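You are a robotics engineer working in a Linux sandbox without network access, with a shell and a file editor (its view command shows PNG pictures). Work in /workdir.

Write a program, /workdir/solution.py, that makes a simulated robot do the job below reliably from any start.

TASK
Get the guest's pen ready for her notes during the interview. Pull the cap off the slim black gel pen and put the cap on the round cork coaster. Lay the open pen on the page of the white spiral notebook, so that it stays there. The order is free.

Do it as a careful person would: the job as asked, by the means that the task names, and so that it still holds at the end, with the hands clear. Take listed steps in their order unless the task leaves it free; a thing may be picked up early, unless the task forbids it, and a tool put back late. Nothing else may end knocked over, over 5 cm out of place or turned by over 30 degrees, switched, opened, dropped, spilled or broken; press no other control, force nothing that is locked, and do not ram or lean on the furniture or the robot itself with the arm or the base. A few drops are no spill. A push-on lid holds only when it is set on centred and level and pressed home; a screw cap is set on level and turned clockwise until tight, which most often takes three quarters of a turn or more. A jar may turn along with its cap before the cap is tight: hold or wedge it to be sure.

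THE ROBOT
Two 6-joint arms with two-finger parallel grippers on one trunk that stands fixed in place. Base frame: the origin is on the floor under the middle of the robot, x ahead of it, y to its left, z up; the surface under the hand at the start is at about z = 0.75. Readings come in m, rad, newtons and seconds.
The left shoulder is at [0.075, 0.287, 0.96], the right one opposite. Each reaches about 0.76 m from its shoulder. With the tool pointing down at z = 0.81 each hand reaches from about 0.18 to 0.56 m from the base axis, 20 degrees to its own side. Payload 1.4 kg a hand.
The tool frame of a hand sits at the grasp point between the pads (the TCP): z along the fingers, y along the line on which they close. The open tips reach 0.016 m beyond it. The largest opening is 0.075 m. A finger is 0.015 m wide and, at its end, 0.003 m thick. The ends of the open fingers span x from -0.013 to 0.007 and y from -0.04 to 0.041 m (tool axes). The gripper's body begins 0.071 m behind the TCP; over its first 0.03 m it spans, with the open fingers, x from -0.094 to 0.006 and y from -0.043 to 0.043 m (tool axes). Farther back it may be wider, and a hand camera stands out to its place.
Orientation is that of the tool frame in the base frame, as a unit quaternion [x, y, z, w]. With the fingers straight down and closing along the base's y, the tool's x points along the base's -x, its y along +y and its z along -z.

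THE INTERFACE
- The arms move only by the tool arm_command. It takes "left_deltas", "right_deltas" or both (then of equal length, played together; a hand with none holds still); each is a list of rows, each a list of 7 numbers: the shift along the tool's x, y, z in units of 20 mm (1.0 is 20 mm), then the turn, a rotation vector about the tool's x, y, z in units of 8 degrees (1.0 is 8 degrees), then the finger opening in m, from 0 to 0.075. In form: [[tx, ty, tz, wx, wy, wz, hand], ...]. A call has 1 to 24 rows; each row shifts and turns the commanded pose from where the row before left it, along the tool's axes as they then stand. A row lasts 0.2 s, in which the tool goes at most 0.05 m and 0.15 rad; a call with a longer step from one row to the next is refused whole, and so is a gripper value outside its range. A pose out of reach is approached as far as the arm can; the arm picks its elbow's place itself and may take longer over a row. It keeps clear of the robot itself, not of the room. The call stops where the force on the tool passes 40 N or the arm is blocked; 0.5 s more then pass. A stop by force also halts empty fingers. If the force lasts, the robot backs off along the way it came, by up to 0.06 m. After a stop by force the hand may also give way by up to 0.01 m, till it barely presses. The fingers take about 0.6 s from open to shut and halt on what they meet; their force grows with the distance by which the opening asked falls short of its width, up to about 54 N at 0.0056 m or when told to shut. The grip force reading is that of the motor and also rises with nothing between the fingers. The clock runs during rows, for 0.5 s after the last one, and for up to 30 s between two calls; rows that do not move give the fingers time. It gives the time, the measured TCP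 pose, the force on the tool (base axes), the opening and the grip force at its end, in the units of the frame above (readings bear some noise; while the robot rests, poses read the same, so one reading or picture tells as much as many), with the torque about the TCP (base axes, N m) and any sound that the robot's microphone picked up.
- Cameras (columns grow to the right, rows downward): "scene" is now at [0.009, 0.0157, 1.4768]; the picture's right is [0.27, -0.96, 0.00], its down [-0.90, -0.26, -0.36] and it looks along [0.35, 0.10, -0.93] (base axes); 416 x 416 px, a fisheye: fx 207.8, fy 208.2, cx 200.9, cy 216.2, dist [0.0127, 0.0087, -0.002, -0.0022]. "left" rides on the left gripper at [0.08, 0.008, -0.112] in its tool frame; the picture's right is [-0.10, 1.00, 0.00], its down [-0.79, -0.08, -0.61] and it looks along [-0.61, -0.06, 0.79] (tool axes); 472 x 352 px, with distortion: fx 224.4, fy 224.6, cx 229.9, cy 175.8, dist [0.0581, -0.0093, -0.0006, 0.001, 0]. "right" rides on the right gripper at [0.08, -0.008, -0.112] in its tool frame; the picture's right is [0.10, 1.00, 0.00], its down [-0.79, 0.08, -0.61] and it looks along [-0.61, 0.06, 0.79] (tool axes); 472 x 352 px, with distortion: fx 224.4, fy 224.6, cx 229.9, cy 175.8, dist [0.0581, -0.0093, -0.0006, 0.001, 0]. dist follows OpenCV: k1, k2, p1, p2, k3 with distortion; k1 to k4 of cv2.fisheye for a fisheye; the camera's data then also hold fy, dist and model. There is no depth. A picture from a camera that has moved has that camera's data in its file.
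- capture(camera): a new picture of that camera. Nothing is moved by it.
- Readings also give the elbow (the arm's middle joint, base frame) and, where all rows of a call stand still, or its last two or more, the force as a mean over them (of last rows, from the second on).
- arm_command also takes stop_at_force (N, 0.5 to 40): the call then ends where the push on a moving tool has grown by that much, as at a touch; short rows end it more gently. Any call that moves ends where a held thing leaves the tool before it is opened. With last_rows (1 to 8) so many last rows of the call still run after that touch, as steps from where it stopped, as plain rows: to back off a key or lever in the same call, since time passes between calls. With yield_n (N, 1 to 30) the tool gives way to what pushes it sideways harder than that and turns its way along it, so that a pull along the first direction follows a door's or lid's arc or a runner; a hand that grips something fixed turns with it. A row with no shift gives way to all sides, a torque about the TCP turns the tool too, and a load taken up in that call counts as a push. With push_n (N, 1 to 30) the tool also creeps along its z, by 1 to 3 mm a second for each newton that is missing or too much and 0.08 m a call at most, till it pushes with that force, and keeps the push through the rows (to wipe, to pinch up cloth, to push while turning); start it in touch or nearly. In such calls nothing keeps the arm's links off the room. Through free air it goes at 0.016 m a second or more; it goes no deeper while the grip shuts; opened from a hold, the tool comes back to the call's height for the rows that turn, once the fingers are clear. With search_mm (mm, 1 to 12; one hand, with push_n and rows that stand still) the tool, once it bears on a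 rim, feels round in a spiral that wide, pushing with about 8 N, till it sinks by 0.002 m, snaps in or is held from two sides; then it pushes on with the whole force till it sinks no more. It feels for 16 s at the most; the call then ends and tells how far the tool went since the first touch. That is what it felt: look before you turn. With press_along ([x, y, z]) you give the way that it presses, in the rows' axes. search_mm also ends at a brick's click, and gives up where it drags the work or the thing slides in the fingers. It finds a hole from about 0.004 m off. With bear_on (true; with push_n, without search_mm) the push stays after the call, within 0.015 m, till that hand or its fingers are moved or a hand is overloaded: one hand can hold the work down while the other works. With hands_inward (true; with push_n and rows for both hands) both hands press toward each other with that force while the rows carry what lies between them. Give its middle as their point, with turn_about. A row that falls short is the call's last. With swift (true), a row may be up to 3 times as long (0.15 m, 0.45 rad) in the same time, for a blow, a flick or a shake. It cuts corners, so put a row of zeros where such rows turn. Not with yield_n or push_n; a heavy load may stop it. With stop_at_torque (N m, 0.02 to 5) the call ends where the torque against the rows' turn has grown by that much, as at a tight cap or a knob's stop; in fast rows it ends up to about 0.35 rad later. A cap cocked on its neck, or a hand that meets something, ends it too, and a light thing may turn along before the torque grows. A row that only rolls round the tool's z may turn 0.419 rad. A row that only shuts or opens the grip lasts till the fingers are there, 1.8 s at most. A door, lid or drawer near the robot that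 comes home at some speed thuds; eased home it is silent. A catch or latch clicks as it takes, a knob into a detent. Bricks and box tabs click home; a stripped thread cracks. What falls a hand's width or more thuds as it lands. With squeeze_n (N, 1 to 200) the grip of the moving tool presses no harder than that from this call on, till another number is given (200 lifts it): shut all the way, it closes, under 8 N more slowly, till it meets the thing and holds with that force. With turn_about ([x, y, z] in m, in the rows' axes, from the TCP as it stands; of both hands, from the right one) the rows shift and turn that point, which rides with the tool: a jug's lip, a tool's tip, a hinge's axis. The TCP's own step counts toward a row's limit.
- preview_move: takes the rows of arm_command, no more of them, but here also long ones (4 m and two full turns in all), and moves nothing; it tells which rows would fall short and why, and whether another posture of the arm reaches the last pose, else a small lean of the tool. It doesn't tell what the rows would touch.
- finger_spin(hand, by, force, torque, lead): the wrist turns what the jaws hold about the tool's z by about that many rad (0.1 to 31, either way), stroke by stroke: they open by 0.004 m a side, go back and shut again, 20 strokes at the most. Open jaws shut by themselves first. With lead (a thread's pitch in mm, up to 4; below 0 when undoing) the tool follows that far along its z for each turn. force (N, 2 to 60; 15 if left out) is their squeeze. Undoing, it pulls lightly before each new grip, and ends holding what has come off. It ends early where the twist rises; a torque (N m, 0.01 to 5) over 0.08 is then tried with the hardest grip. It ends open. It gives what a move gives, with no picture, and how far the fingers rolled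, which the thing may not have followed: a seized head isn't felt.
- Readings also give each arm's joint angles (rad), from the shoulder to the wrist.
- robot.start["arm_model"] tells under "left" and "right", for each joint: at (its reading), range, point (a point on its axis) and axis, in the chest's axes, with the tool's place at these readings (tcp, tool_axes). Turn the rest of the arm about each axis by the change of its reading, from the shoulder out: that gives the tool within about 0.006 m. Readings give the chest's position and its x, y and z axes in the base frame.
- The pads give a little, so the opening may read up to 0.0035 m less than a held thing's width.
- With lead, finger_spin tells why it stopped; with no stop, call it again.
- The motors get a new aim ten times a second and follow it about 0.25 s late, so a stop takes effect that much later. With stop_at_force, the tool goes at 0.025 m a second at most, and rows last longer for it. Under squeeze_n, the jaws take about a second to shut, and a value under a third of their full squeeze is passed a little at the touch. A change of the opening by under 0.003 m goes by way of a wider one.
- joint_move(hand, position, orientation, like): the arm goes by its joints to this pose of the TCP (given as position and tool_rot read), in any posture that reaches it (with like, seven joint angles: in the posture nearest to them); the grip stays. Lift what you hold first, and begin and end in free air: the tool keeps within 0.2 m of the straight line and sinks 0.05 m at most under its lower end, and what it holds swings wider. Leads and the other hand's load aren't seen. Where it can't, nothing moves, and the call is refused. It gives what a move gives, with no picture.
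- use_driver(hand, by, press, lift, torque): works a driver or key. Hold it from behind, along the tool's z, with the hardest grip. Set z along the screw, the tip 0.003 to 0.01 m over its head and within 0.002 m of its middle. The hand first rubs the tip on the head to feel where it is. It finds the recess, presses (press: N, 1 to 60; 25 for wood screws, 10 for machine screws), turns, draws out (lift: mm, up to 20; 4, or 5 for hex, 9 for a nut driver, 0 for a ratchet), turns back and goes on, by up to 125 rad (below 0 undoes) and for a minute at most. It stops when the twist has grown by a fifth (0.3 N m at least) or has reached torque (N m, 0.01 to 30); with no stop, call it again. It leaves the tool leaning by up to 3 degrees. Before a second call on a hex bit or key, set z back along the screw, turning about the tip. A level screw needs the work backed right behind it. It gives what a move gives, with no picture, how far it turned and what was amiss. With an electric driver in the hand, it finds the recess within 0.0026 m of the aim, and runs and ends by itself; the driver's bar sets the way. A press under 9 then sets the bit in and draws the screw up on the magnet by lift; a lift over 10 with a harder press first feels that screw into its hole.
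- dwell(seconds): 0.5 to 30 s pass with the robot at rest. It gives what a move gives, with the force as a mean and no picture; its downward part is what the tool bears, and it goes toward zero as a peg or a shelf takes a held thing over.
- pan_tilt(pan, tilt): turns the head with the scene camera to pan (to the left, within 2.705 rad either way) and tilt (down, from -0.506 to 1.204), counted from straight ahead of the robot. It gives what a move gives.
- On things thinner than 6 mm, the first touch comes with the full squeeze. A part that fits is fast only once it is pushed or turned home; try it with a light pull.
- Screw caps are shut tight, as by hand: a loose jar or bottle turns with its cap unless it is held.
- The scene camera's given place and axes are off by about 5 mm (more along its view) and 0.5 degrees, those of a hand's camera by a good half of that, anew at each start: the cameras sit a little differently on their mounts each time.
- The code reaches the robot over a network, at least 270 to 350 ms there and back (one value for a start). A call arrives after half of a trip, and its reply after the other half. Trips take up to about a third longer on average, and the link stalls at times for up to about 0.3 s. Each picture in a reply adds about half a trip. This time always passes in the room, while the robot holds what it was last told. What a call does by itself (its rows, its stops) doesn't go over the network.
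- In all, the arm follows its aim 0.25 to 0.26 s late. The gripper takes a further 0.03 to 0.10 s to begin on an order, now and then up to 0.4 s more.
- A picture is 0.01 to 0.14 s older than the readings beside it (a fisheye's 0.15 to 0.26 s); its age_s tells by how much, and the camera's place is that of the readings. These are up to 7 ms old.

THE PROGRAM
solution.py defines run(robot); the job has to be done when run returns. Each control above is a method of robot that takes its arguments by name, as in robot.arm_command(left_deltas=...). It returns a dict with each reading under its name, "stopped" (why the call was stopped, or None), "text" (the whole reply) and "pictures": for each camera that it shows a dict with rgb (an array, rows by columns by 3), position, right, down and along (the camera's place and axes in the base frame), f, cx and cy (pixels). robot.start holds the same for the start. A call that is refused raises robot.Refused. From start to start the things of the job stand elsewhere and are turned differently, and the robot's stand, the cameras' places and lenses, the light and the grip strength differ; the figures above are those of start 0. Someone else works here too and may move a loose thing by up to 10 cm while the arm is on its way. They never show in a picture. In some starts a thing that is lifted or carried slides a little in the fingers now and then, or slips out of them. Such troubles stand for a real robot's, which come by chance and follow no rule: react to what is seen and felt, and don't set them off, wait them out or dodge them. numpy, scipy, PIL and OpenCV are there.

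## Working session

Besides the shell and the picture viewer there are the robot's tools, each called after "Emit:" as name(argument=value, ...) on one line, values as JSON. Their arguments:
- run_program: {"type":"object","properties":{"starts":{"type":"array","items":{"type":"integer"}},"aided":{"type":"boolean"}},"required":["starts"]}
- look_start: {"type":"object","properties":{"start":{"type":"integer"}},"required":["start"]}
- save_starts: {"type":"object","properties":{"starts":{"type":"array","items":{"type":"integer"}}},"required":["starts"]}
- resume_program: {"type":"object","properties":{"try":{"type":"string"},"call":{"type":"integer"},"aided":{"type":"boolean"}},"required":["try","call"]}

Start 0 reads:
time: 0.0
left_position: [0.2559, 0.0984, 1.0066]
left_tool_rot: [0.002, 1.0, 0.002, 0.003]
left_wrist_force: [-0.7, 0.6, -0.3]
left_wrist_torque: [0.02, 0.0, -0.01]
left_finger_gap: 0.0751
left_finger_force: 0.2
left_joint angles: [0.703, 0.161, 0.0, 1.545, 1.435, 1.578, 0.7]
left_elbow: [0.1071, 0.2598, 1.2211]
right_position: [0.2936, -0.1567, 0.9874]
right_tool_rot: [-0.001, 1.0, 0.004, -0.001]
right_wrist_force: [-0.7, -0.2, 0.6]
right_wrist_torque: [0.03, -0.04, 0.01]
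right_finger_gap: 0.0751
right_finger_force: 0.0
right_joint angles: [0.473, 0.15, 0.0, 1.635, 1.353, 1.562, 0.469]
right_elbow: [0.1131, -0.2728, 1.221]
chest position: [-0.0, 0.0001, 0.9601]
chest axes: [[1.0, 0.0, 0.0], [0.0, 1.0, 0.0], [0.0, 0.0, 1.0]]
head pan, tilt: [0.278, 1.201]
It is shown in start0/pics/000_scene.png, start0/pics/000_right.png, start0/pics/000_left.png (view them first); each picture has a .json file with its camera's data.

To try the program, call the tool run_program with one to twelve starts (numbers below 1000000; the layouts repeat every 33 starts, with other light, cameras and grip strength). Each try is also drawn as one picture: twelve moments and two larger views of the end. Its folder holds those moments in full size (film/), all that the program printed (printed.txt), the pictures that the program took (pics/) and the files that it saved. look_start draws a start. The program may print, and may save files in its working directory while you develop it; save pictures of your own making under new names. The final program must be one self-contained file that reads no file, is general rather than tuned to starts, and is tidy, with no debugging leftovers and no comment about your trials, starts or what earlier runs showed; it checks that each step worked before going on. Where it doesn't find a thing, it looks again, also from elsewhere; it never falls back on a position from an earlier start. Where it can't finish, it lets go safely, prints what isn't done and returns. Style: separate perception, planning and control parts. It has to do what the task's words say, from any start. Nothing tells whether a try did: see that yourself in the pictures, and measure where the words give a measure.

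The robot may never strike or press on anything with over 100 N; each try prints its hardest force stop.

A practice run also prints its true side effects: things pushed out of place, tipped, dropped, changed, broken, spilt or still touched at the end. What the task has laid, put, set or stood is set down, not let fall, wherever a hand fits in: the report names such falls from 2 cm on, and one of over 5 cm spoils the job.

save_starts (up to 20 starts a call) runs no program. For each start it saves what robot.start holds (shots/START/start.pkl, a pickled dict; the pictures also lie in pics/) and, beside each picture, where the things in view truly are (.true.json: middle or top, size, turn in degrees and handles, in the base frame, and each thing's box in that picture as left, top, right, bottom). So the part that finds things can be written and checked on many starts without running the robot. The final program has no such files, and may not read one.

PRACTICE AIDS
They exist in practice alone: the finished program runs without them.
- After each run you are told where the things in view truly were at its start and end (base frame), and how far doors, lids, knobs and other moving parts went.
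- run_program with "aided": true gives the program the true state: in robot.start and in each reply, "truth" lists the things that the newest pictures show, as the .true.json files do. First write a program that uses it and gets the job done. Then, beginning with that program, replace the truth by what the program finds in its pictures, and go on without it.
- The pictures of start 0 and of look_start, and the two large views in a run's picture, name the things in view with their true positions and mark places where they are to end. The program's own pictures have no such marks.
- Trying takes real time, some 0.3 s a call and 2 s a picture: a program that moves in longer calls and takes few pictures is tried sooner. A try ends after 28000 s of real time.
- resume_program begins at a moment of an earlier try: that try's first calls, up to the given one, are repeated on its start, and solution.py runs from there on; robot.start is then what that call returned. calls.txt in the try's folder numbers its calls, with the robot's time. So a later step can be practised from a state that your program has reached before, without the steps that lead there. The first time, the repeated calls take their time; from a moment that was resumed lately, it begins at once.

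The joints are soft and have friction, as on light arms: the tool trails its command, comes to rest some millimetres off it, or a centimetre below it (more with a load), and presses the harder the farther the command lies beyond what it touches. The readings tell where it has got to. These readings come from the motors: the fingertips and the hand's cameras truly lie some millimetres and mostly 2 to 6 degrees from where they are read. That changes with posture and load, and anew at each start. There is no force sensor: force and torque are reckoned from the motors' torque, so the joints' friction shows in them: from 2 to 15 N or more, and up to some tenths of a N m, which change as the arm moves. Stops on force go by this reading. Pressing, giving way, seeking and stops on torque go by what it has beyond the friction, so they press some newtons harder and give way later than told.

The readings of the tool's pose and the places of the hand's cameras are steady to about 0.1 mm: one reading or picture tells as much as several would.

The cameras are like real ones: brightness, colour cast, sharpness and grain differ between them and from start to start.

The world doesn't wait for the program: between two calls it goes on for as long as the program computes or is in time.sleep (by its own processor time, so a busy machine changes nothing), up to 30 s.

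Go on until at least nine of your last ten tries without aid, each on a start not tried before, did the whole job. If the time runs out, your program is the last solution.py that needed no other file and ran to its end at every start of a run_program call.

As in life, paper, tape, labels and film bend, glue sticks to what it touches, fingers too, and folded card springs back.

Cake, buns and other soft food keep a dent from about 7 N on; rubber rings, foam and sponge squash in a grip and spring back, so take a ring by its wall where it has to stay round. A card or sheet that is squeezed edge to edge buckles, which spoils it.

```bash
cd /workdir; ls -laR . | head -50; cat start0/pics/*.json; nproc; python3 -c "import cv2, scipy, numpy; print(cv2.__version__, scipy.__version__, numpy.__version__)"; pip list 2>/dev/null
```

```text
.:
total 16
drwxr-xr-x  4 agent agent 4096 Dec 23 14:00 .
drwxr-xr-x 22 root  root  4096 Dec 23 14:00 ..
drwxr-xr-x  2 agent agent 4096 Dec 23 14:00 pics
drwxr-xr-x  3 agent agent 4096 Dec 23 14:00 start0

./pics:
total 8
drwxr-xr-x 2 agent agent 4096 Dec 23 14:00 .
drwxr-xr-x 4 agent agent 4096 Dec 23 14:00 ..

./start0:
total 12
drwxr-xr-x 3 agent agent 4096 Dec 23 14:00 .
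drwxr-xr-x 4 agent agent 4096 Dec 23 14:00 ..
drwxr-xr-x 2 agent agent 4096 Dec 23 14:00 pics

./start0/pics:
total 776
drwxr-xr-x 2 agent agent   4096 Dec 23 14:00 .
drwxr-xr-x 3 agent agent   4096 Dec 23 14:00 ..
-rw-r--r-- 1 agent agent    276 Jan  1  1970 000_left.json
-rw-r--r-- 1 agent agent 246874 Jan  1  1970 000_left.png
-rw-r--r-- 1 agent agent    277 Jan  1  1970 000_right.json
-rw-r--r-- 1 agent agent 281316 Jan  1  1970 000_right.png
-rw-r--r-- 1 agent agent    272 Jan  1  1970 000_scene.json
-rw-r--r-- 1 agent agent 240995 Jan  1  1970 000_scene.png
{"position": [0.1754, 0.1059, 1.1183], "right": [0.1015, 0.9948, 0.0044], "down": [0.7827, -0.0825, 0.6169], "along": [0.614, -0.0591, -0.7871], "f": 224.4, "cx": 229.9, "cy": 175.8, "fy": 224.6, "dist": [0.0581, -0.0093, -0.0006, 0.001, 0], "model": "radial", "age_s": 0.038}{"position": [0.2138, -0.1662, 1.0983], "right": [-0.0987, 0.9951, 0.0085], "down": [0.7866, 0.0728, 0.6132], "along": [0.6096, 0.0672, -0.7899], "f": 224.4, "cx": 229.9, "cy": 175.8, "fy": 224.6, "dist": [0.0581, -0.0093, -0.0006, 0.001, 0], "model": "radial", "age_s": 0.033}{"position": [0.009, 0.0157, 1.4768], "right": [0.2741, -0.9617, 0.0], "down": [-0.8963, -0.2555, -0.3624], "along": [0.3485, 0.0993, -0.932], "f": 207.8, "cx": 200.9, "cy": 216.2, "fy": 208.2, "dist": [0.0127, 0.0087, -0.002, -0.0022], "model": "fisheye", "age_s": 0.231}2
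4.12.0 1.16.1 2.3.5
```

View /workdir/start0/pics/000_scene.png

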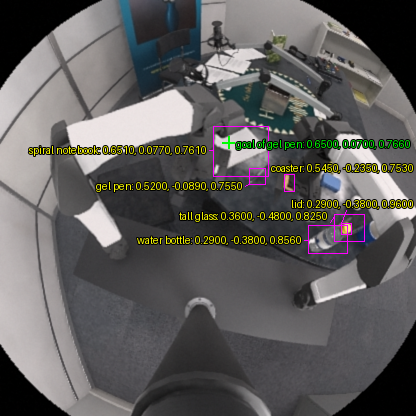

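View /workdir/start0/pics/000_right.png

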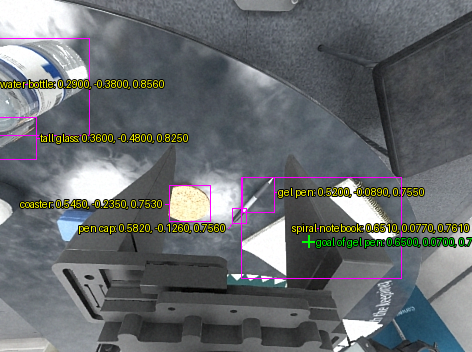

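View /workdir/start0/pics/000_left.png

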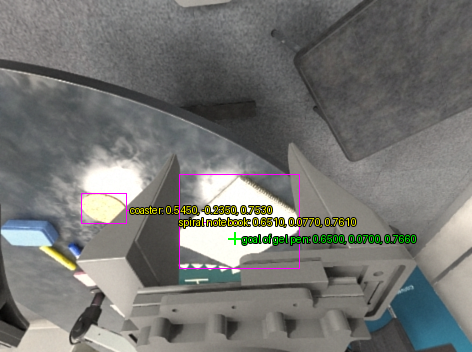

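Emit:
save_starts(starts=[0,1,2,3,4,5,6,7,8,9,10,11,12,13,14,15,16,17,18,19])

```text
shots/0: start.pkl, pics/000_scene.true.json, pics/000_right.true.json, pics/000_left.true.json
shots/1: start.pkl, pics/000_scene.true.json, pics/000_right.true.json, pics/000_left.true.json
shots/2: start.pkl, pics/000_scene.true.json, pics/000_right.true.json, pics/000_left.true.json
shots/3: start.pkl, pics/000_scene.true.json, pics/000_right.true.json, pics/000_left.true.json
shots/4: start.pkl, pics/000_scene.true.json, pics/000_right.true.json, pics/000_left.true.json
shots/5: start.pkl, pics/000_scene.true.json, pics/000_right.true.json, pics/000_left.true.json
shots/6: start.pkl, pics/000_scene.true.json, pics/000_right.true.json, pics/000_left.true.json
shots/7: start.pkl, pics/000_scene.true.json, pics/000_right.true.json, pics/000_left.true.json
shots/8: start.pkl, pics/000_scene.true.json, pics/000_right.true.json, pics/000_left.true.json
shots/9: start.pkl, pics/000_scene.true.json, pics/000_right.true.json, pics/000_left.true.json
shots/10: start.pkl, pics/000_scene.true.json, pics/000_right.true.json, pics/000_left.true.json
shots/11: start.pkl, pics/000_scene.true.json, pics/000_right.true.json, pics/000_left.true.json
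shots/12: start.pkl, pics/000_scene.true.json, pics/000_right.true.json, pics/000_left.true.json
shots/13: start.pkl, pics/000_scene.true.json, pics/000_right.true.json, pics/000_left.true.json
shots/14: start.pkl, pics/000_scene.true.json, pics/000_right.true.json, pics/000_left.true.json
shots/15: start.pkl, pics/000_scene.true.json, pics/000_right.true.json, pics/000_left.true.json
shots/16: start.pkl, pics/000_scene.true.json, pics/000_right.true.json, pics/000_left.true.json
shots/17: start.pkl, pics/000_scene.true.json, pics/000_right.true.json, pics/000_left.true.json
shots/18: start.pkl, pics/000_scene.true.json, pics/000_right.true.json, pics/000_left.true.json
shots/19: start.pkl, pics/000_scene.true.json, pics/000_right.true.json, pics/000_left.true.json
```

Emit:
save_starts(starts=[20,21,22,23,24,25,26,27,28,29,30,31,32,33,34,35,36,37,38,39])

```text
shots/20: start.pkl, pics/000_scene.true.json, pics/000_right.true.json, pics/000_left.true.json
shots/21: start.pkl, pics/000_scene.true.json, pics/000_right.true.json, pics/000_left.true.json
shots/22: start.pkl, pics/000_scene.true.json, pics/000_right.true.json, pics/000_left.true.json
shots/23: start.pkl, pics/000_scene.true.json, pics/000_right.true.json, pics/000_left.true.json
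shots/24: start.pkl, pics/000_scene.true.json, pics/000_right.true.json, pics/000_left.true.json
shots/25: start.pkl, pics/000_scene.true.json, pics/000_right.true.json, pics/000_left.true.json
shots/26: start.pkl, pics/000_scene.true.json, pics/000_right.true.json, pics/000_left.true.json
shots/27: start.pkl, pics/000_scene.true.json, pics/000_right.true.json, pics/000_left.true.json
shots/28: start.pkl, pics/000_scene.true.json, pics/000_right.true.json, pics/000_left.true.json
shots/29: start.pkl, pics/000_scene.true.json, pics/000_right.true.json, pics/000_left.true.json
shots/30: start.pkl, pics/000_scene.true.json, pics/000_right.true.json, pics/000_left.true.json
shots/31: start.pkl, pics/000_scene.true.json, pics/000_right.true.json, pics/000_left.true.json
shots/32: start.pkl, pics/000_scene.true.json, pics/000_right.true.json, pics/000_left.true.json
shots/33: start.pkl, pics/000_scene.true.json, pics/000_right.true.json, pics/000_left.true.json
shots/34: start.pkl, pics/000_scene.true.json, pics/000_right.true.json, pics/000_left.true.json
shots/35: start.pkl, pics/000_scene.true.json, pics/000_right.true.json, pics/000_left.true.json
shots/36: start.pkl, pics/000_scene.true.json, pics/000_right.true.json, pics/000_left.true.json
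shots/37: start.pkl, pics/000_scene.true.json, pics/000_right.true.json, pics/000_left.true.json
shots/38: start.pkl, pics/000_scene.true.json, pics/000_right.true.json, pics/000_left.true.json
shots/39: start.pkl, pics/000_scene.true.json, pics/000_right.true.json, pics/000_left.true.json
```

```bash
cd /workdir; ls -R shots/0; cat shots/0/pics/*.true.json; python3 -c "
import pickle
d=pickle.load(open('shots/0/start.pkl','rb'))
for k,v in d.items():
    if k=='pictures':
        for c,p in v.items(): print(c,{a:(b if a!='rgb' else b.shape) for a,b in p.items()})
    else: print(k,repr(v))
"
```

```text
shots/0:
pics
start.pkl

shots/0/pics:
000_left.json
000_left.png
000_left.true.json
000_right.json
000_right.png
000_right.true.json
000_scene.json
000_scene.png
000_scene.true.json
{"time_s": 0.0, "things": [{"name": "gel pen", "centre": [0.52, -0.089, 0.755], "size": [0.012, 0.012, 0.116], "yaw": -120.0, "tilt": 90, "foot_top_z": [0.748, 0.763]}, {"name": "coaster", "centre": [0.545, -0.235, 0.753], "size": [0.1, 0.1, 0.006], "yaw": 139.0, "tilt": 0, "foot_top_z": [0.75, 0.756], "box": [81, 193, 126, 223]}, {"name": "spiral notebook", "centre": [0.651, 0.077, 0.761], "size": [0.236, 0.296, 0.023], "yaw": 45.0, "tilt": 0, "foot_top_z": [0.75, 0.773], "box": [179, 174, 299, 268]}, {"name": "lid", "centre": [0.29, -0.38, 0.96], "size": [0.032, 0.032, 0.013], "yaw": 20.0, "tilt": 0, "foot_top_z": [0.953, 0.966]}, {"name": "water bottle", "centre": [0.29, -0.38, 0.856], "size": [0.064, 0.064, 0.213], "yaw": 20.0, "tilt": 0, "foot_top_z": [0.75, 0.963]}, {"name": "pen cap", "centre": [0.582, -0.126, 0.756], "size": [0.014, 0.012, 0.028], "yaw": -120.0, "tilt": 90, "foot_top_z": [0.748, 0.764]}, {"name": "tall glass", "centre": [0.36, -0.48, 0.825], "size": [0.064, 0.062,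 0.15], "yaw": 0.0, "tilt": 0, "foot_top_z": [0.75, 0.9]}]}{"time_s": 0.0, "things": [{"name": "gel pen", "centre": [0.52, -0.089, 0.755], "size": [0.012, 0.012, 0.116], "yaw": -120.0, "tilt": 90, "foot_top_z": [0.748, 0.763], "box": [242, 177, 274, 212]}, {"name": "coaster", "centre": [0.545, -0.235, 0.753], "size": [0.1, 0.1, 0.006], "yaw": 139.0, "tilt": 0, "foot_top_z": [0.75, 0.756], "box": [169, 185, 210, 221]}, {"name": "spiral notebook", "centre": [0.651, 0.077, 0.761], "size": [0.236, 0.296, 0.023], "yaw": 45.0, "tilt": 0, "foot_top_z": [0.75, 0.773], "box": [241, 177, 401, 278]}, {"name": "lid", "centre": [0.29, -0.38, 0.96], "size": [0.032, 0.032, 0.013], "yaw": 20.0, "tilt": 0, "foot_top_z": [0.953, 0.966]}, {"name": "water bottle", "centre": [0.29, -0.38, 0.856], "size": [0.064, 0.064, 0.213], "yaw": 20.0, "tilt": 0, "foot_top_z": [0.75, 0.963], "box": [-16, 38, 89, 135]}, {"name": "pen cap", "centre": [0.582, -0.126, 0.756], "size": [0.014, 0.012, 0.028], "yaw": -120.0, "tilt": 90, "foot_top_z": [0.748, 0.764], "box": [232, 208, 246, 223]}, {"name": "tall glass", "centre": [0.36, -0.48, 0.825], "size": [0.064, 0.062, 0.15], "yaw": 0.0, "tilt": 0, "foot_top_z": [0.75, 0.9], "box": [-14, 117, 36, 159]}]}{"time_s": 0.0, "things": [{"name": "gel pen", "centre": [0.52, -0.089, 0.755], "size": [0.012, 0.012, 0.116], "yaw": -120.0, "tilt": 90, "foot_top_z": [0.748, 0.763], "box": [249, 168, 265, 184]}, {"name": "coaster", "centre": [0.545, -0.235, 0.753], "size": [0.1, 0.1, 0.006], "yaw": 139.0, "tilt": 0, "foot_top_z": [0.75, 0.756], "box": [284, 174, 294, 191]}, {"name": "spiral notebook", "centre": [0.651, 0.077, 0.761], "size": [0.236, 0.296, 0.023], "yaw": 45.0, "tilt": 0, "foot_top_z": [0.75, 0.773], "box": [213, 126, 268, 176]}, {"name": "lid", "centre": [0.29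, -0.38, 0.96], "size": [0.032, 0.032, 0.013], "yaw": 20.0, "tilt": 0, "foot_top_z": [0.953, 0.966], "box": [341, 223, 351, 234]}, {"name": "water bottle", "centre": [0.29, -0.38, 0.856], "size": [0.064, 0.064, 0.213], "yaw": 20.0, "tilt": 0, "foot_top_z": [0.75, 0.963], "box": [308, 225, 347, 253]}, {"name": "pen cap", "centre": [0.582, -0.126, 0.756], "size": [0.014, 0.012, 0.028], "yaw": -120.0, "tilt": 90, "foot_top_z": [0.748, 0.764]}, {"name": "tall glass", "centre": [0.36, -0.48, 0.825], "size": [0.064, 0.062, 0.15], "yaw": 0.0, "tilt": 0, "foot_top_z": [0.75, 0.9], "box": [334, 214, 364, 241]}]}stopped None
text 'time: 0.0\nleft_position: [0.2559, 0.0984, 1.0066]\nleft_tool_rot: [0.002, 1.0, 0.002, 0.003]\nleft_wrist_force: [-0.7, 0.6, -0.3]\nleft_wrist_torque: [0.02, 0.0, -0.01]\nleft_finger_gap: 0.0751\nleft_finger_force: 0.2\nleft_joint angles: [0.703, 0.161, 0.0, 1.545, 1.435, 1.578, 0.7]\nleft_elbow: [0.1071, 0.2598, 1.2211]\nright_position: [0.2936, -0.1567, 0.9874]\nright_tool_rot: [-0.001, 1.0, 0.004, -0.001]\nright_wrist_force: [-0.7, -0.2, 0.6]\nright_wrist_torque: [0.03, -0.04, 0.01]\nright_finger_gap: 0.0751\nright_finger_force: 0.0\nright_joint angles: [0.473, 0.15, 0.0, 1.635, 1.353, 1.562, 0.469]\nright_elbow: [0.1131, -0.2728, 1.221]\nchest position: [-0.0, 0.0001, 0.9601]\nchest axes: [[1.0, 0.0, 0.0], [0.0, 1.0, 0.0], [0.0, 0.0, 1.0]]\nhead pan, tilt: [0.278, 1.201]'
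time 0.0
left_position [0.2559, 0.0984, 1.0066]
left_tool_rot [0.002, 1.0, 0.002, 0.003]
left_wrist_force [-0.7, 0.6, -0.3]
left_wrist_torque [0.02, 0.0, -0.01]
left_finger_gap 0.0751
left_finger_force 0.2
left_joint angles [0.703, 0.161, 0.0, 1.545, 1.435, 1.578, 0.7]
left_elbow [0.1071, 0.2598, 1.2211]
right_position [0.2936, -0.1567, 0.9874]
right_tool_rot [-0.001, 1.0, 0.004, -0.001]
right_wrist_force [-0.7, -0.2, 0.6]
right_wrist_torque [0.03, -0.04, 0.01]
right_finger_gap 0.0751
right_finger_force 0.0
right_joint angles [0.473, 0.15, 0.0, 1.635, 1.353, 1.562, 0.469]
right_elbow [0.1131, -0.2728, 1.221]
chest position [-0.0, 0.0001, 0.9601]
chest axes [[1.0, 0.0, 0.0], [0.0, 1.0, 0.0], [0.0, 0.0, 1.0]]
head pan, tilt [0.278, 1.201]
scene {'position': array([0.009 , 0.0157, 1.4768]), 'right': array([ 0.2741, -0.9617,  0.    ]), 'down': array([-0.8963, -0.2555, -0.3624]), 'along': array([ 0.3485,  0.0993, -0.932 ]), 'f': 207.8, 'cx': 200.9, 'cy': 216.2, 'fy': 208.2, 'dist': array([ 0.0127,  0.0087, -0.002 , -0.0022]), 'model': 'fisheye', 'age_s': 0.231, 'rgb': (416, 416, 3)}
right {'position': array([ 0.2138, -0.1662,  1.0983]), 'right': array([-0.0987,  0.9951,  0.0085]), 'down': array([0.7866, 0.0728, 0.6132]), 'along': array([ 0.6096,  0.0672, -0.7899]), 'f': 224.4, 'cx': 229.9, 'cy': 175.8, 'fy': 224.6, 'dist': array([ 0.0581, -0.0093, -0.0006,  0.001 ,  0.    ]), 'model': 'radial', 'age_s': 0.033, 'rgb': (352, 472, 3)}
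left {'position': array([0.1754, 0.1059, 1.1183]), 'right': array([0.1015, 0.9948, 0.0044]), 'down': array([ 0.7827, -0.0825,  0.6169]), 'along': array([ 0.614 , -0.0591, -0.7871]), 'f': 224.4, 'cx': 229.9, 'cy': 175.8, 'fy': 224.6, 'dist': array([ 0.0581, -0.0093, -0.0006,  0.001 ,  0.    ]), 'model': 'radial', 'age_s': 0.038, 'rgb': (352, 472, 3)}
arm_model {'left': {'at': [0.70302, 0.1604, 0.0, 1.54549, 1.43466, 1.57708, 0.6997], 'range': [[-2.58309, 3.01942], [-1.53589, 2.05949], [0.0, 0.0], [0.03491, 3.05433], [-1.53589, 1.53589], [0.03491, 3.10669], [-2.05949, 2.05949]], 'point': [[0.06, 0.3, -0.0409], [0.0752, 0.2871, 0.0], [0.0752, 0.2871, 0.0], [0.1074, 0.2598, 0.2606], [0.2988, 0.0976, 0.2871], [0.329, 0.072, 0.2131], [0.299, 0.0977, 0.1778]], 'axis': [[0.0, 0.0, -1.0], [0.6465, 0.7629, 0.0], [0.0, 0.0, 0.0], [0.6465, 0.7629, 0.0], [0.6465, 0.7629, 0.0], [0.7629, -0.6465, 0.0011], [-0.0049, -0.0041, 1.0]], 'slides': [False, False, False, False, False, False, False], 'tcp': [0.2557, 0.0984, 0.0466], 'tool_axes': [[-1.0, 0.0033, -0.0049], [0.0033, 1.0, 0.0042], [0.0049, 0.0041, -1.0]]}, 'right': {'at': [0.47211, 0.1501, 0.0, 1.63502, 1.35333, 1.56224, 0.47019], 'range': [[-2.58309, 3.01942], [-1.53589, 2.05949], [0.0, 0.0], [0.03491, 3.05433], [-1.53589, 1.53589], [0.03491, 3.10669], [-2.05949, 2.05949]], 'point': [[0.06, -0.3, -0.0409], [0.0778, -0.2909, 0.0], [0.0778, -0.2909, 0.0], [0.1129, -0.2729, 0.261], [0.3375, -0.1583, 0.2676], [0.3729, -0.1402, 0.1937], [0.3377, -0.1578, 0.1583]], 'axis': [[0.0, 0.0, 1.0], [-0.4548, 0.8906, 0.0], [0.0, 0.0, 0.0], [-0.4548, 0.8906, 0.0], [-0.4548, 0.8906, 0.0], [-0.8906, -0.4548, -0.0032], [-0.001, 0.009, -1.0]], 'slides': [False, False, False, False, False, False, False], 'tcp': [0.2936, -0.1568, 0.0273], 'tool_axes': [[-1.0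, -0.002, 0.001], [-0.002, 1.0, 0.009], [-0.001, 0.009, -1.0]]}}
```

```bash
cd /workdir; python3 -c "
import json,glob,pickle
for s in range(40):
    d=pickle.load(open(f'shots/{s}/start.pkl','rb'))
    T={}
    for f in glob.glob(f'shots/{s}/pics/*.true.json'):
        j=json.load(open(f))
        for t in (j if isinstance(j,list) else j.get('things',j)):
            T[t['name']]=t
    print(s,d['left_position'],d['right_position'],d['head pan, tilt'] if 'head pan, tilt' in d else '')
    for n,t in T.items(): print('    ',{k:v for k,v in t.items() if k!='box'})
" | head -150
```

```text
0 [0.2559, 0.0984, 1.0066] [0.2936, -0.1567, 0.9874] [0.278, 1.201]
     {'name': 'gel pen', 'centre': [0.52, -0.089, 0.755], 'size': [0.012, 0.012, 0.116], 'yaw': -120.0, 'tilt': 90, 'foot_top_z': [0.748, 0.763]}
     {'name': 'coaster', 'centre': [0.545, -0.235, 0.753], 'size': [0.1, 0.1, 0.006], 'yaw': 139.0, 'tilt': 0, 'foot_top_z': [0.75, 0.756]}
     {'name': 'spiral notebook', 'centre': [0.651, 0.077, 0.761], 'size': [0.236, 0.296, 0.023], 'yaw': 45.0, 'tilt': 0, 'foot_top_z': [0.75, 0.773]}
     {'name': 'lid', 'centre': [0.29, -0.38, 0.96], 'size': [0.032, 0.032, 0.013], 'yaw': 20.0, 'tilt': 0, 'foot_top_z': [0.953, 0.966]}
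     {'name': 'water bottle', 'centre': [0.29, -0.38, 0.856], 'size': [0.064, 0.064, 0.213], 'yaw': 20.0, 'tilt': 0, 'foot_top_z': [0.75, 0.963]}
     {'name': 'pen cap', 'centre': [0.582, -0.126, 0.756], 'size': [0.014, 0.012, 0.028], 'yaw': -120.0, 'tilt': 90, 'foot_top_z': [0.748, 0.764]}
     {'name': 'tall glass', 'centre': [0.36, -0.48, 0.825], 'size': [0.064, 0.062, 0.15], 'yaw': 0.0, 'tilt': 0, 'foot_top_z': [0.75, 0.9]}
1 [0.2993, 0.1512, 1.0133] [0.2982, -0.1473, 0.9837] [0.117, 0.661]
     {'name': 'gel pen', 'centre': [0.47, -0.089, 0.755], 'size': [0.012, 0.012, 0.116], 'yaw': -120.0, 'tilt': 90, 'foot_top_z': [0.748, 0.763]}
     {'name': 'coaster', 'centre': [0.613, -0.278, 0.753], 'size': [0.1, 0.1, 0.006], 'yaw': 98.0, 'tilt': 0, 'foot_top_z': [0.75, 0.756]}
     {'name': 'spiral notebook', 'centre': [0.601, 0.077, 0.761], 'size': [0.236, 0.296, 0.023], 'yaw': 45.0, 'tilt': 0, 'foot_top_z': [0.75, 0.773]}
     {'name': 'lid', 'centre': [0.24, -0.38, 0.96], 'size': [0.032, 0.032, 0.013], 'yaw': 19.0, 'tilt': 0, 'foot_top_z': [0.953, 0.966]}
     {'name': 'water bottle', 'centre': [0.24, -0.38, 0.856], 'size': [0.064, 0.064, 0.213], 'yaw': 19.0, 'tilt': 0, 'foot_top_z': [0.75, 0.963]}
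     {'name': 'pen cap', 'centre': [0.532, -0.126, 0.756], 'size': [0.014, 0.012, 0.028], 'yaw': -120.0, 'tilt': 90, 'foot_top_z': [0.748, 0.764]}
     {'name': 'tall glass', 'centre': [0.31, -0.48, 0.825], 'size': [0.064, 0.062, 0.15], 'yaw': 0.0, 'tilt': 0, 'foot_top_z': [0.75, 0.9]}
     {'name': 'sponge', 'centre': [0.55, -0.44, 0.766], 'corners': [[0.528, -0.391, 0.753], [0.513, -0.479, 0.753], [0.572, -0.489, 0.767], [0.587, -0.401, 0.779]], 'top_z': 0.782}
2 [0.326, 0.0639, 0.9305] [0.3233, -0.2255, 0.9656] [0.192, 0.585]
     {'name': 'gel pen', 'centre': [0.52, -0.189, 0.755], 'size': [0.012, 0.012, 0.116], 'yaw': -120.0, 'tilt': 90, 'foot_top_z': [0.748, 0.763]}
     {'name': 'coaster', 'centre': [0.659, -0.335, 0.753], 'size': [0.1, 0.1, 0.006], 'yaw': 16.0, 'tilt': 0, 'foot_top_z': [0.75, 0.756]}
     {'name': 'spiral notebook', 'centre': [0.651, -0.023, 0.761], 'size': [0.236, 0.296, 0.023], 'yaw': 45.0, 'tilt': 0, 'foot_top_z': [0.75, 0.773]}
     {'name': 'lid', 'centre': [0.29, -0.48, 0.96], 'size': [0.032, 0.032, 0.013], 'yaw': 20.0, 'tilt': 0, 'foot_top_z': [0.953, 0.966]}
     {'name': 'water bottle', 'centre': [0.29, -0.48, 0.856], 'size': [0.064, 0.064, 0.213], 'yaw': 20.0, 'tilt': 0, 'foot_top_z': [0.75, 0.963]}
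     {'name': 'pen cap', 'centre': [0.582, -0.226, 0.756], 'size': [0.014, 0.012, 0.028], 'yaw': -120.0, 'tilt': 90, 'foot_top_z': [0.748, 0.764]}
     {'name': 'tall glass', 'centre': [0.36, -0.58, 0.825], 'size': [0.064, 0.062, 0.15], 'yaw': 0.0, 'tilt': 0, 'foot_top_z': [0.75, 0.9]}
3 [0.2664, 0.0554, 0.9781] [0.3581, -0.1654, 0.9521] [-0.258, 1.201]
     {'name': 'gel pen', 'centre': [0.52, -0.139, 0.755], 'size': [0.012, 0.012, 0.116], 'yaw': -120.0, 'tilt': 90, 'foot_top_z': [0.748, 0.763]}
     {'name': 'coaster', 'centre': [0.472, -0.3, 0.753], 'size': [0.1, 0.1, 0.006], 'yaw': 140.0, 'tilt': 0, 'foot_top_z': [0.75, 0.756]}
     {'name': 'spiral notebook', 'centre': [0.651, 0.027, 0.761], 'size': [0.236, 0.296, 0.023], 'yaw': 45.0, 'tilt': 0, 'foot_top_z': [0.75, 0.773]}
     {'name': 'water bottle', 'centre': [0.29, -0.43, 0.856], 'size': [0.064, 0.064, 0.213], 'yaw': 20.0, 'tilt': 0, 'foot_top_z': [0.75, 0.963]}
     {'name': 'pen cap', 'centre': [0.582, -0.176, 0.756], 'size': [0.014, 0.012, 0.028], 'yaw': -120.0, 'tilt': 90, 'foot_top_z': [0.748, 0.764]}
     {'name': 'sponge', 'centre': [0.6, -0.49, 0.766], 'corners': [[0.578, -0.441, 0.753], [0.563, -0.529, 0.753], [0.622, -0.539, 0.767], [0.637, -0.451, 0.779]], 'top_z': 0.782}
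4 [0.3722, 0.1285, 0.9304] [0.2596, -0.4671, 0.9918] [-0.4, 1.094]
     {'name': 'gel pen', 'centre': [0.47, -0.089, 0.755], 'size': [0.012, 0.012, 0.116], 'yaw': -120.0, 'tilt': 90, 'foot_top_z': [0.748, 0.763]}
     {'name': 'coaster', 'centre': [0.501, -0.251, 0.753], 'size': [0.1, 0.1, 0.006], 'yaw': -107.0, 'tilt': 0, 'foot_top_z': [0.75, 0.756]}
     {'name': 'spiral notebook', 'centre': [0.601, 0.077, 0.761], 'size': [0.236, 0.296, 0.023], 'yaw': 45.0, 'tilt': 0, 'foot_top_z': [0.75, 0.773]}
     {'name': 'lid', 'centre': [0.24, -0.38, 0.96], 'size': [0.032, 0.032, 0.013], 'yaw': 19.0, 'tilt': 0, 'foot_top_z': [0.953, 0.966]}
     {'name': 'water bottle', 'centre': [0.24, -0.38, 0.856], 'size': [0.064, 0.064, 0.213], 'yaw': 19.0, 'tilt': 0, 'foot_top_z': [0.75, 0.963]}
     {'name': 'tall glass', 'centre': [0.31, -0.48, 0.825], 'size': [0.064, 0.062, 0.15], 'yaw': 0.0, 'tilt': 0, 'foot_top_z': [0.75, 0.9]}
     {'name': 'mug', 'centre': [0.32, -0.64, 0.797], 'size': [0.116, 0.078, 0.095], 'yaw': -160.0, 'tilt': 0, 'foot_top_z': [0.75, 0.845], 'handles': [[0.27, -0.658, 0.805]]}
     {'name': 'dial', 'centre': [0.47, -0.57, 0.798], 'moves': 'turns', 'axis': [0.0, 0.0, -1.0], 'pivot': [0.47, -0.57, 0.789], 'now': 0.0, 'shut_open': [0.0, 355.0]}
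     {'name': 'kitchen timer', 'centre': [0.47, -0.57, 0.767], 'size': [0.062, 0.062, 0.034], 'yaw': 10.0, 'tilt': 0, 'foot_top_z': [0.75, 0.784]}
     {'name': 'pen cap', 'centre': [0.532, -0.126, 0.756], 'size': [0.014, 0.012, 0.028], 'yaw': -120.0, 'tilt': 90, 'foot_top_z': [0.748, 0.764]}
     {'name': 'sponge', 'centre': [0.55, -0.44, 0.766], 'corners': [[0.528, -0.391, 0.753], [0.513, -0.479, 0.753], [0.572, -0.489, 0.767], [0.587, -0.401, 0.779]], 'top_z': 0.782}
     {'name': 'guest pop screen', 'centre': [0.716, 0.331, 1.06], 'handles': [[0.69, 0.344, 1.04]], 'moves': 'turns', 'axis': [0.66, -0.34, -0.67], 'pivot': [0.747, 0.315, 1.067], 'now': -0.0, 'shut_open': [0.0, 150.0]}
     {'name': 'highlighter cap', 'centre': [0.634, -0.454, 0.759], 'size': [0.018, 0.016, 0.042], 'yaw': 98.0, 'tilt': 90, 'foot_top_z': [0.748, 0.77]}
     {'name': 'guest microphone', 'centre': [0.786, 0.294, 0.982], 'size': [0.05, 0.05, 0.174], 'yaw': -28.0, 'tilt': 132, 'foot_top_z': [0.905, 1.06]}
5 [0.2658, 0.0688, 1.0047] [0.3862, -0.2535, 0.9291] [-0.038, 1.201]
     {'name': 'gel pen', 'centre': [0.52, -0.139, 0.755], 'size': [0.012, 0.012, 0.116], 'yaw': -120.0, 'tilt': 90, 'foot_top_z': [0.748, 0.763]}
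     {'name': 'coaster', 'centre': [0.513, -0.319, 0.753], 'size': [0.1, 0.1, 0.006], 'yaw': 76.0, 'tilt': 0, 'foot_top_z': [0.75, 0.756]}
     {'name': 'spiral notebook', 'centre': [0.651, 0.027, 0.761], 'size': [0.236, 0.296, 0.023], 'yaw': 45.0, 'tilt': 0, 'foot_top_z': [0.75, 0.773]}
     {'name': 'water bottle', 'centre': [0.29, -0.43, 0.856], 'size': [0.064, 0.064, 0.213], 'yaw': 20.0, 'tilt': 0, 'foot_top_z': [0.75, 0.963]}
     {'name': 'pen cap', 'centre': [0.582, -0.176, 0.756], 'size': [0.014, 0.012, 0.028], 'yaw': -120.0, 'tilt': 90, 'foot_top_z': [0.748, 0.764]}
     {'name': 'tall glass', 'centre': [0.36, -0.53, 0.825], 'size': [0.064, 0.062, 0.15], 'yaw': 0.0, 'tilt': 0, 'foot_top_z': [0.75, 0.9]}
     {'name': 'sponge', 'centre': [0.6, -0.49, 0.766], 'corners': [[0.578, -0.441, 0.753], [0.563, -0.529, 0.753], [0.622, -0.539, 0.767], [0.637, -0.451, 0.779]], 'top_z': 0.782}
     {'name': 'marker pen cap', 'centre': [0.693, -0.435, 0.759], 'size': [0.018, 0.016, 0.042], 'yaw': 85.0, 'tilt': 90, 'foot_top_z': [0.748, 0.77]}
     {'name': 'dial', 'centre': [0.52, -0.62, 0.798], 'moves': 'turns', 'axis': [0.0, 0.0, -1.0], 'pivot': [0.52, -0.62, 0.789], 'now': 0.0, 'shut_open': [0.0, 355.0]}
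     {'name': 'kitchen timer', 'centre': [0.52, -0.62, 0.767], 'size': [0.062, 0.062, 0.034], 'yaw': 10.0, 'tilt': 0, 'foot_top_z': [0.75, 0.784]}
     {'name': 'highlighter cap', 'centre': [0.684, -0.504, 0.759], 'size': [0.018, 0.016, 0.042], 'yaw': 98.0, 'tilt': 90, 'foot_top_z': [0.748, 0.77]}
     {'name': 'marker pen', 'centre': [0.74, -0.44, 0.758], 'size': [0.016, 0.016, 0.12], 'yaw': 85.0, 'tilt': 90, 'foot_top_z': [0.747, 0.769]}
6 [0.3689, 0.1425, 0.9301] [0.3585, -0.1638, 0.9299] [-0.232, 1.107]
     {'name': 'gel pen', 'centre': [0.47, -0.089, 0.755], 'size': [0.012, 0.012, 0.116], 'yaw': -120.0, 'tilt': 90, 'foot_top_z': [0.748, 0.763]}
     {'name': 'coaster', 'centre': [0.4, -0.237, 0.753], 'size': [0.1, 0.1, 0.006], 'yaw': -156.0, 'tilt': 0, 'foot_top_z': [0.75, 0.756]}
     {'name': 'spiral notebook', 'centre': [0.601, 0.077, 0.761], 'size': [0.236, 0.296, 0.023], 'yaw': 45.0, 'tilt': 0, 'foot_top_z': [0.75, 0.773]}
     {'name': 'pen cap', 'centre': [0.532, -0.126, 0.756], 'size': [0.014, 0.012, 0.028], 'yaw': -120.0, 'tilt': 90, 'foot_top_z': [0.748, 0.764]}
     {'name': 'water bottle', 'centre': [0.24, -0.38, 0.856], 'size': [0.064, 0.064, 0.213], 'yaw': 19.0, 'tilt': 0, 'foot_top_z': [0.75, 0.963]}
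     {'name': 'sponge', 'centre': [0.55, -0.44, 0.766], 'corners': [[0.528, -0.391, 0.753], [0.513, -0.479, 0.753], [0.572, -0.489, 0.767], [0.587, -0.401, 0.779]], 'top_z': 0.782}
     {'name': 'guest pop screen', 'centre': [0.716, 0.331, 1.06], 'handles': [[0.69, 0.344, 1.04]], 'moves': 'turns', 'axis': [0.66, -0.34, -0.67], 'pivot': [0.747, 0.315, 1.067], 'now': -0.0, 'shut_open': [0.0, 150.0]}
     {'name': 'highlighter cap', 'centre': [0.634, -0.454, 0.759], 'size': [0.018, 0.016, 0.042], 'yaw': 98.0, 'tilt': 90, 'foot_top_z': [0.748, 0.77]}
     {'name': 'guest microphone', 'centre': [0.786, 0.294, 0.982], 'size': [0.05, 0.05, 0.174], 'yaw': -28.0, 'tilt': 132, 'foot_top_z': [0.905, 1.06]}
     {'name': 'marker pen', 'centre': [0.69, -0.39, 0.758], 'size': [0.016, 0.016, 0.12], 'yaw': 85.0, 'tilt': 90, 'foot_top_z': [0.747, 0.769]}
7 [0.3163, 0.1109, 0.9779] [0.2455, -0.4831, 0.9904] [-0.691, 1.201]
     {'name': 'gel pen', 'centre': [0.52, -0.139, 0.755], 'size': [0.012, 0.012, 0.116], 'yaw': -120.0, 'tilt': 90, 'foot_top_z': [0.748, 0.763]}
     {'name': 'coaster', 'centre': [0.463, -0.327, 0.753], 'size': [0.1, 0.1, 0.006], 'yaw': -79.0, 'tilt': 0, 'foot_top_z': [0.75, 0.756]}
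     {'name': 'spiral notebook', 'centre': [0.651, 0.027, 0.761], 'size': [0.236, 0.296, 0.023], 'yaw': 45.0, 'tilt': 0, 'foot_top_z': [0.75, 0.773]}
     {'name': 'lid', 'centre': [0.29, -0.43, 0.96], 'size': [0.032, 0.032, 0.013], 'yaw': 20.0, 'tilt': 0, 'foot_top_z': [0.953, 0.966]}
     {'name': 'water bottle', 'centre': [0.29, -0.43, 0.856], 'size': [0.064, 0.064, 0.213], 'yaw': 20.0, 'tilt': 0, 'foot_top_z': [0.75, 0.963]}
     {'name': 'tall glass', 'centre': [0.36, -0.53, 0.825], 'size': [0.064, 0.062, 0.15], 'yaw': 0.0, 'tilt': 0, 'foot_top_z': [0.75, 0.9]}
     {'name': 'mug', 'centre': [0.37, -0.69, 0.797], 'size': [0.116, 0.078, 0.095], 'yaw': -160.0, 'tilt': 0, 'foot_top_z': [0.75, 0.845], 'handles': [[0.32, -0.708, 0.805]]}
     {'name': 'dial', 'centre': [0.52, -0.62, 0.798], 'moves': 'turns', 'axis': [0.0, 0.0, -1.0], 'pivot': [0.52, -0.62, 0.789], 'now': 0.0, 'shut_open': [0.0, 355.0]}
     {'name': 'kitchen timer', 'centre': [0.52, -0.62, 0.767], 'size': [0.062, 0.062, 0.034], 'yaw': 10.0, 'tilt': 0, 'foot_top_z': [0.75, 0.784]}
     {'name': 'sponge', 'centre': [0.6, -0.49, 0.766], 'corners': [[0.578, -0.441, 0.753], [0.563, -0.529, 0.753], [0.622, -0.539, 0.767], [0.637, -0.451, 0.779]], 'top_z': 0.782}
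     {'name': 'pen cap', 'centre': [0.582, -0.176, 0.756], 'size': [0.014, 0.012, 0.028], 'yaw': -120.0, 'tilt': 90, 'foot_top_z': [0.748, 0.764]}
8 [0.36, 0.1638, 0.9299] [0.3102, -0.1205, 0.9934] [0.478, 1.141]
     {'name': 'gel pen', 'centre': [0.47, -0.089, 0.755], 'size': [0.012, 0.012, 0.116], 'yaw': -120.0, 'tilt': 90, 'foot_top_z': [0.748, 0.763]}
     {'name': 'coaster', 'centre': [0.432, -0.281, 0.753], 'size': [0.1, 0.1, 0.006], 'yaw': -10.0, 'tilt': 0, 'foot_top_z': [0.75, 0.756]}
     {'name': 'spiral notebook', 'centre': [0.601, 0.077, 0.761], 'size': [0.236, 0.296, 0.023], 'yaw': 45.0, 'tilt': 0, 'foot_top_z': [0.75, 0.773]}
     {'name': 'lid', 'centre': [0.24, -0.38, 0.96], 'size': [0.032, 0.032, 0.013], 'yaw': 20.0, 'tilt': 0, 'foot_top_z': [0.953, 0.966]}
     {'name': 'water bottle', 'centre': [0.24, -0.38, 0.856], 'size': [0.064, 0.064, 0.213], 'yaw': 20.0, 'tilt': 0, 'foot_top_z': [0.75, 0.963]}
     {'name': 'pen cap', 'centre': [0.532, -0.126, 0.756], 'size': [0.014, 0.012, 0.028], 'yaw': -120.0, 'tilt': 90, 'foot_top_z': [0.748, 0.764]}
     {'name': 'tall glass', 'centre': [0.31, -0.48, 0.825], 'size': [0.064, 0.062, 0.15], 'yaw': 0.0, 'tilt': 0, 'foot_top_z': [0.75, 0.9]}
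     {'name': 'guest pop screen', 'centre': [0.716, 0.331, 1.06], 'handles': [[0.69, 0.344, 1.04]], 'moves': 'turns', 'axis': [0.66, -0.34, -0.67], 'pivot': [0.747, 0.315, 1.067], 'now': -0.0, 'shut_open': [0.0, 150.0]}
     {'name': 'guest microphone', 'centre': [0.786, 0.294, 0.982], 'size': [0.05, 0.05, 0.174], 'yaw': -28.0, 'tilt': 132, 'foot_top_z': [0.905, 1.06]}
9 [0.3186, 0.0951, 0.9557] [0.3436, -0.193, 0.9296] [-0.405, 0.838]
     {'name': 'gel pen', 'centre': [0.47, -0.139, 0.755], 'size': [0.012, 0.012, 0.116], 'yaw': -120.0, 'tilt': 90, 'foot_top_z': [0.748, 0.763]}
     {'name': 'coaster', 'centre': [0.631, -0.239, 0.753], 'size': [0.1, 0.1, 0.006], 'yaw': 77.0, 'tilt': 0, 'foot_top_z': [0.75, 0.756]}
     {'name': 'spiral notebook', 'centre': [0.601, 0.027, 0.761], 'size': [0.236, 0.296, 0.023], 'yaw': 45.0, 'tilt': 0, 'foot_top_z': [0.75, 0.773]}
     {'name': 'pen cap', 'centre': [0.532, -0.176, 0.756], 'size': [0.014, 0.012, 0.028], 'yaw': -120.0, 'tilt': 90, 'foot_top_z': [0.748, 0.764]}
     {'name': 'water bottle', 'centre': [0.24, -0.43, 0.856], 'size': [0.064, 0.064, 0.213], 'yaw': 20.0, 'tilt': 0, 'foot_top_z': [0.75, 0.963]}
     {'name': 'sponge', 'centre': [0.55, -0.49, 0.766], 'corners': [[0.528, -0.441, 0.753], [0.513, -0.529, 0.753], [0.572, -0.539, 0.767], [0.587, -0.451, 0.779]], 'top_z': 0.782}
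     {'name': 'marker pen cap', 'centre': [0.643, -0.435, 0.759], 'size': [0.018, 0.016, 0.042], 'yaw': 85.0, 'tilt': 90, 'foot_top_z': [0.748, 0.77]}
10 [0.3707, 0.1342, 0.9299] [0.3624, -0.153, 0.9296] [0.082, 1.187]
     {'name': 'gel pen', 'centre': [0.52, -0.089, 0.755], 'size': [0.012, 0.012, 0.116], 'yaw': -120.0, 'tilt': 90, 'foot_top_z': [0.748, 0.763]}
     {'name': 'coaster', 'centre': [0.513, -0.317, 0.753], 'size': [0.1, 0.1, 0.006], 'yaw': 2.0, 'tilt': 0, 'foot_top_z': [0.75, 0.756]}
     {'name': 'spiral notebook', 'centre': [0.651, 0.077, 0.761], 'size': [0.236, 0.296, 0.023], 'yaw': 45.0, 'tilt': 0, 'foot_top_z': [0.75, 0.773]}
     {'name': 'water bottle', 'centre': [0.29, -0.38, 0.856], 'size': [0.064, 0.064, 0.213], 'yaw': 20.0, 'tilt': 0, 'foot_top_z': [0.75, 0.963]}
     {'name': 'pen cap', 'centre': [0.582, -0.126, 0.756], 'size': [0.014, 0.012, 0.028], 'yaw': -120.0, 'tilt': 90, 'foot_top_z': [0.748, 0.764]}
     {'name': 'sponge', 'centre': [0.6, -0.44, 0.766], 'corners': [[0.578, -0.391, 0.753], [0.563, -0.479, 0.753], [0.622, -0.489, 0.767], [0.637, -0.401, 0.779]], 'top_z': 0.782}
     {'name': 'marker pen cap', 'centre': [0.693, -0.385, 0.759], 'size': [0.018, 0.016, 0.042], 'yaw': 85.0, 'tilt': 90, 'foot_top_z': [0.748, 0.77]}
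11 [0.2705, 0.0317, 0.956] [0.3796, -0.2426, 0.9293] [-0.028, 0.789]
     {'name': 'gel pen', 'centre': [0.47, -0.189, 0.755], 'size': [0.012, 0.012, 0.116], 'yaw': -120.0, 'tilt': 90, 'foot_top_z': [0.748, 0.763]}
     {'name': 'coaster', 'centre': [0.391, -0.341, 0.753], 'size': [0.1, 0.1, 0.006], 'yaw': 158.0, 'tilt': 0, 'foot_top_z': [0.75, 0.756]}
     {'name': 'spiral notebook', 'centre': [0.601, -0.023, 0.761], 'size': [0.236, 0.296, 0.023], 'yaw': 45.0, 'tilt': 0, 'foot_top_z': [0.75, 0.773]}
     {'name': 'pen cap', 'centre': [0.532, -0.226, 0.756], 'size': [0.014, 0.012, 0.028], 'yaw': -120.0, 'tilt': 90, 'foot_top_z': [0.748, 0.764]}
     {'name': 'water bottle', 'centre': [0.24, -0.48, 0.856], 'size': [0.064, 0.064, 0.213], 'yaw': 20.0, 'tilt': 0, 'foot_top_z': [0.75, 0.963]}
     {'name': 'sponge', 'centre': [0.55, -0.54, 0.766], 'corners': [[0.528, -0.491, 0.753], [0.513, -0.579, 0.753], [0.572, -0.589, 0.767], [0.587, -0.501, 0.779]], 'top_z': 0.782}
     {'name': 'marker pen cap', 'centre': [0.643, -0.485, 0.759], 'size': [0.018, 0.016, 0.042], 'yaw': 85.0, 'tilt': 90, 'foot_top_z': [0.748, 0.77]}
     {'name': 'highlighter cap', 'centre': [0.634, -0.554, 0.759], 'size': [0.018, 0.016, 0.042], 'yaw': 98.0, 'tilt': 90, 'foot_top_z': [0.748, 0.77]}
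     {'name': 'marker pen', 'centre': [0.69, -0.49, 0.758], 'size': [0.016, 0.016, 0.12], 'yaw': 85.0, 'tilt': 90, 'foot_top_z': [0.747, 0.769]}
12 [0.265, 0.0708, 0.9734] [0.301, -0.548, 0.9624] [0.271, 0.974]
     {'name': 'gel pen', 'centre': [0.52, -0.139, 0.755], 'size': [0.012, 0.012, 0.116], 'yaw': -120.0, 'tilt': 90, 'foot_top_z': [0.748, 0.763]}
     {'name': 'coaster', 'centre': [0.551, -0.317, 0.753], 'size': [0.1, 0.1, 0.006], 'yaw': 173.0, 'tilt': 0, 'foot_top_z': [0.75, 0.756]}
     {'name': 'spiral notebook', 'centre': [0.651, 0.027, 0.761], 'size': [0.236, 0.296, 0.023], 'yaw': 45.0, 'tilt': 0, 'foot_top_z': [0.75, 0.773]}
     {'name': 'lid', 'centre': [0.29, -0.43, 0.96], 'size': [0.032, 0.032, 0.013], 'yaw': 20.0, 'tilt': 0, 'foot_top_z': [0.953, 0.966]}
     {'name': 'tall glass', 'centre': [0.36, -0.53, 0.825], 'size': [0.064, 0.062, 0.15], 'yaw': 0.0, 'tilt': 0, 'foot_top_z': [0.75, 0.9]}
     {'name': 'water bottle', 'centre': [0.29, -0.43, 0.856], 'size': [0.064, 0.064, 0.213], 'yaw': 20.0, 'tilt': 0, 'foot_top_z': [0.75, 0.963]}
     {'name': 'mug', 'centre': [0.37, -0.69, 0.797], 'size': [0.116, 0.078, 0.095], 'yaw': -160.0, 'tilt': 0, 'foot_top_z': [0.75, 0.845], 'handles': [[0.32, -0.708, 0.805]]}
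     {'name': 'dial', 'centre': [0.52, -0.62, 0.798], 'moves': 'turns', 'axis': [0.0, 0.0, -1.0], 'pivot': [0.52, -0.62, 0.789], 'now': 0.0, 'shut_open': [0.0, 355.0]}
     {'name': 'kitchen timer', 'centre': [0.52, -0.62, 0.767], 'size': [0.062, 0.062, 0.034], 'yaw': 10.0, 'tilt': 0, 'foot_top_z': [0.75, 0.784]}
     {'name': 'sponge', 'centre': [0.6, -0.49, 0.766], 'corners': [[0.578, -0.441, 0.753], [0.563, -0.529, 0.753], [0.622, -0.539, 0.767], [0.637, -0.451, 0.779]], 'top_z': 0.782}
     {'name': 'highlighter cap', 'centre': [0.684, -0.504, 0.759], 'size': [0.018, 0.016, 0.042], 'yaw': 98.0, 'tilt': 90, 'foot_top_z': [0.748, 0.77]}
13 [0.2583, 0.0906, 1.0081] [0.3417, -0.1968, 0.9297] [0.068, 0.935]
     {'name': 'gel pen', 'centre': [0.52, -0.139, 0.755], 'size': [0.012, 0.012, 0.116], 'yaw': -120.0, 'tilt': 90, 'foot_top_z': [0.748, 0.763]}
     {'name': 'coaster', 'centre': [0.559, -0.333, 0.753], 'size': [0.1, 0.1, 0.006], 'yaw': -121.0, 'tilt': 0, 'foot_top_z': [0.75, 0.756]}
     {'name': 'spiral notebook', 'centre': [0.651, 0.027, 0.761], 'size': [0.236, 0.296, 0.023], 'yaw': 45.0, 'tilt': 0, 'foot_top_z': [0.75, 0.773]}
     {'name': 'water bottle', 'centre': [0.29, -0.43, 0.856], 'size': [0.064, 0.064, 0.213], 'yaw': 20.0, 'tilt': 0, 'foot_top_z': [0.75, 0.963]}
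     {'name': 'pen cap', 'centre': [0.582, -0.176, 0.756], 'size': [0.014, 0.012, 0.028], 'yaw': -120.0, 'tilt': 90, 'foot_top_z': [0.748, 0.764]}
     {'name': 'tall glass', 'centre': [0.36, -0.53, 0.825], 'size': [0.064, 0.062, 0.15], 'yaw': 0.0, 'tilt': 0, 'foot_top_z': [0.75, 0.9]}
     {'name': 'sponge', 'centre': [0.6, -0.49, 0.766], 'corners': [[0.578, -0.441, 0.753], [0.563, -0.529, 0.753], [0.622, -0.539, 0.767], [0.637, -0.451, 0.779]], 'top_z': 0.782}
14 [0.2688, 0.0444, 0.9982] [0.3447, -0.1907, 0.9608] [0.202, 1.201]
     {'name': 'gel pen', 'centre': [0.52, -0.189, 0.755], 'size': [0.012, 0.012, 0.116], 'yaw': -120.0, 'tilt': 90, 'foot_top_z': [0.748, 0.763]}
     {'name': 'coaster', 'centre': [0.685, -0.308, 0.753], 'size': [0.1, 0.1, 0.006], 'yaw': -135.0, 'tilt': 0, 'foot_top_z': [0.75, 0.756]}
     {'name': 'spiral notebook', 'centre': [0.651, -0.023, 0.761], 'size': [0.236, 0.296, 0.023], 'yaw': 45.0, 'tilt': 0, 'foot_top_z': [0.75, 0.773]}
     {'name': 'pen cap', 'centre': [0.582, -0.226, 0.756], 'size': [0.014, 0.012, 0.028], 'yaw': -120.0, 'tilt': 90, 'foot_top_z': [0.748, 0.764]}
     {'name': 'water bottle', 'centre': [0.29, -0.48, 0.856], 'size': [0.064, 0.064, 0.213], 'yaw': 20.0, 'tilt': 0, 'foot_top_z': [0.75, 0.963]}
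15 [0.3225, 0.0805, 0.9304] [0.2849, -0.1718, 1.0249] [-0.649, 1.201]
     {'name': 'gel pen', 'centre': [0.47, -0.189, 0.755], 'size': [0.012, 0.012, 0.116], 'yaw': -120.0, 'tilt': 90, 'foot_top_z': [0.748, 0.763]}
     {'name': 'coaster', 'centre': [0.466, -0.394, 0.753], 'size': [0.1, 0.1, 0.006], 'yaw': 1.0, 'tilt': 0, 'foot_top_z': [0.75, 0.756]}
     {'name': 'spiral notebook', 'centre': [0.601, -0.023, 0.761], 'size': [0.236, 0.296, 0.023], 'yaw': 45.0, 'tilt': 0, 'foot_top_z': [0.75, 0.773]}
     {'name': 'water bottle', 'centre': [0.24, -0.48, 0.856], 'size': [0.064, 0.064, 0.213], 'yaw': 20.0, 'tilt': 0, 'foot_top_z': [0.75, 0.963]}Traceback (most recent call last):
  File "<string>", line 11, in <module>
    for n,t in T.items(): print('    ',{k:v for k,v in t.items() if k!='box'})
                          ~~~~~^^^^^^^^^^^^^^^^^^^^^^^^^^^^^^^^^^^^^^^^^^^^^^^
BrokenPipeError: [Errno 32] Broken pipe
```

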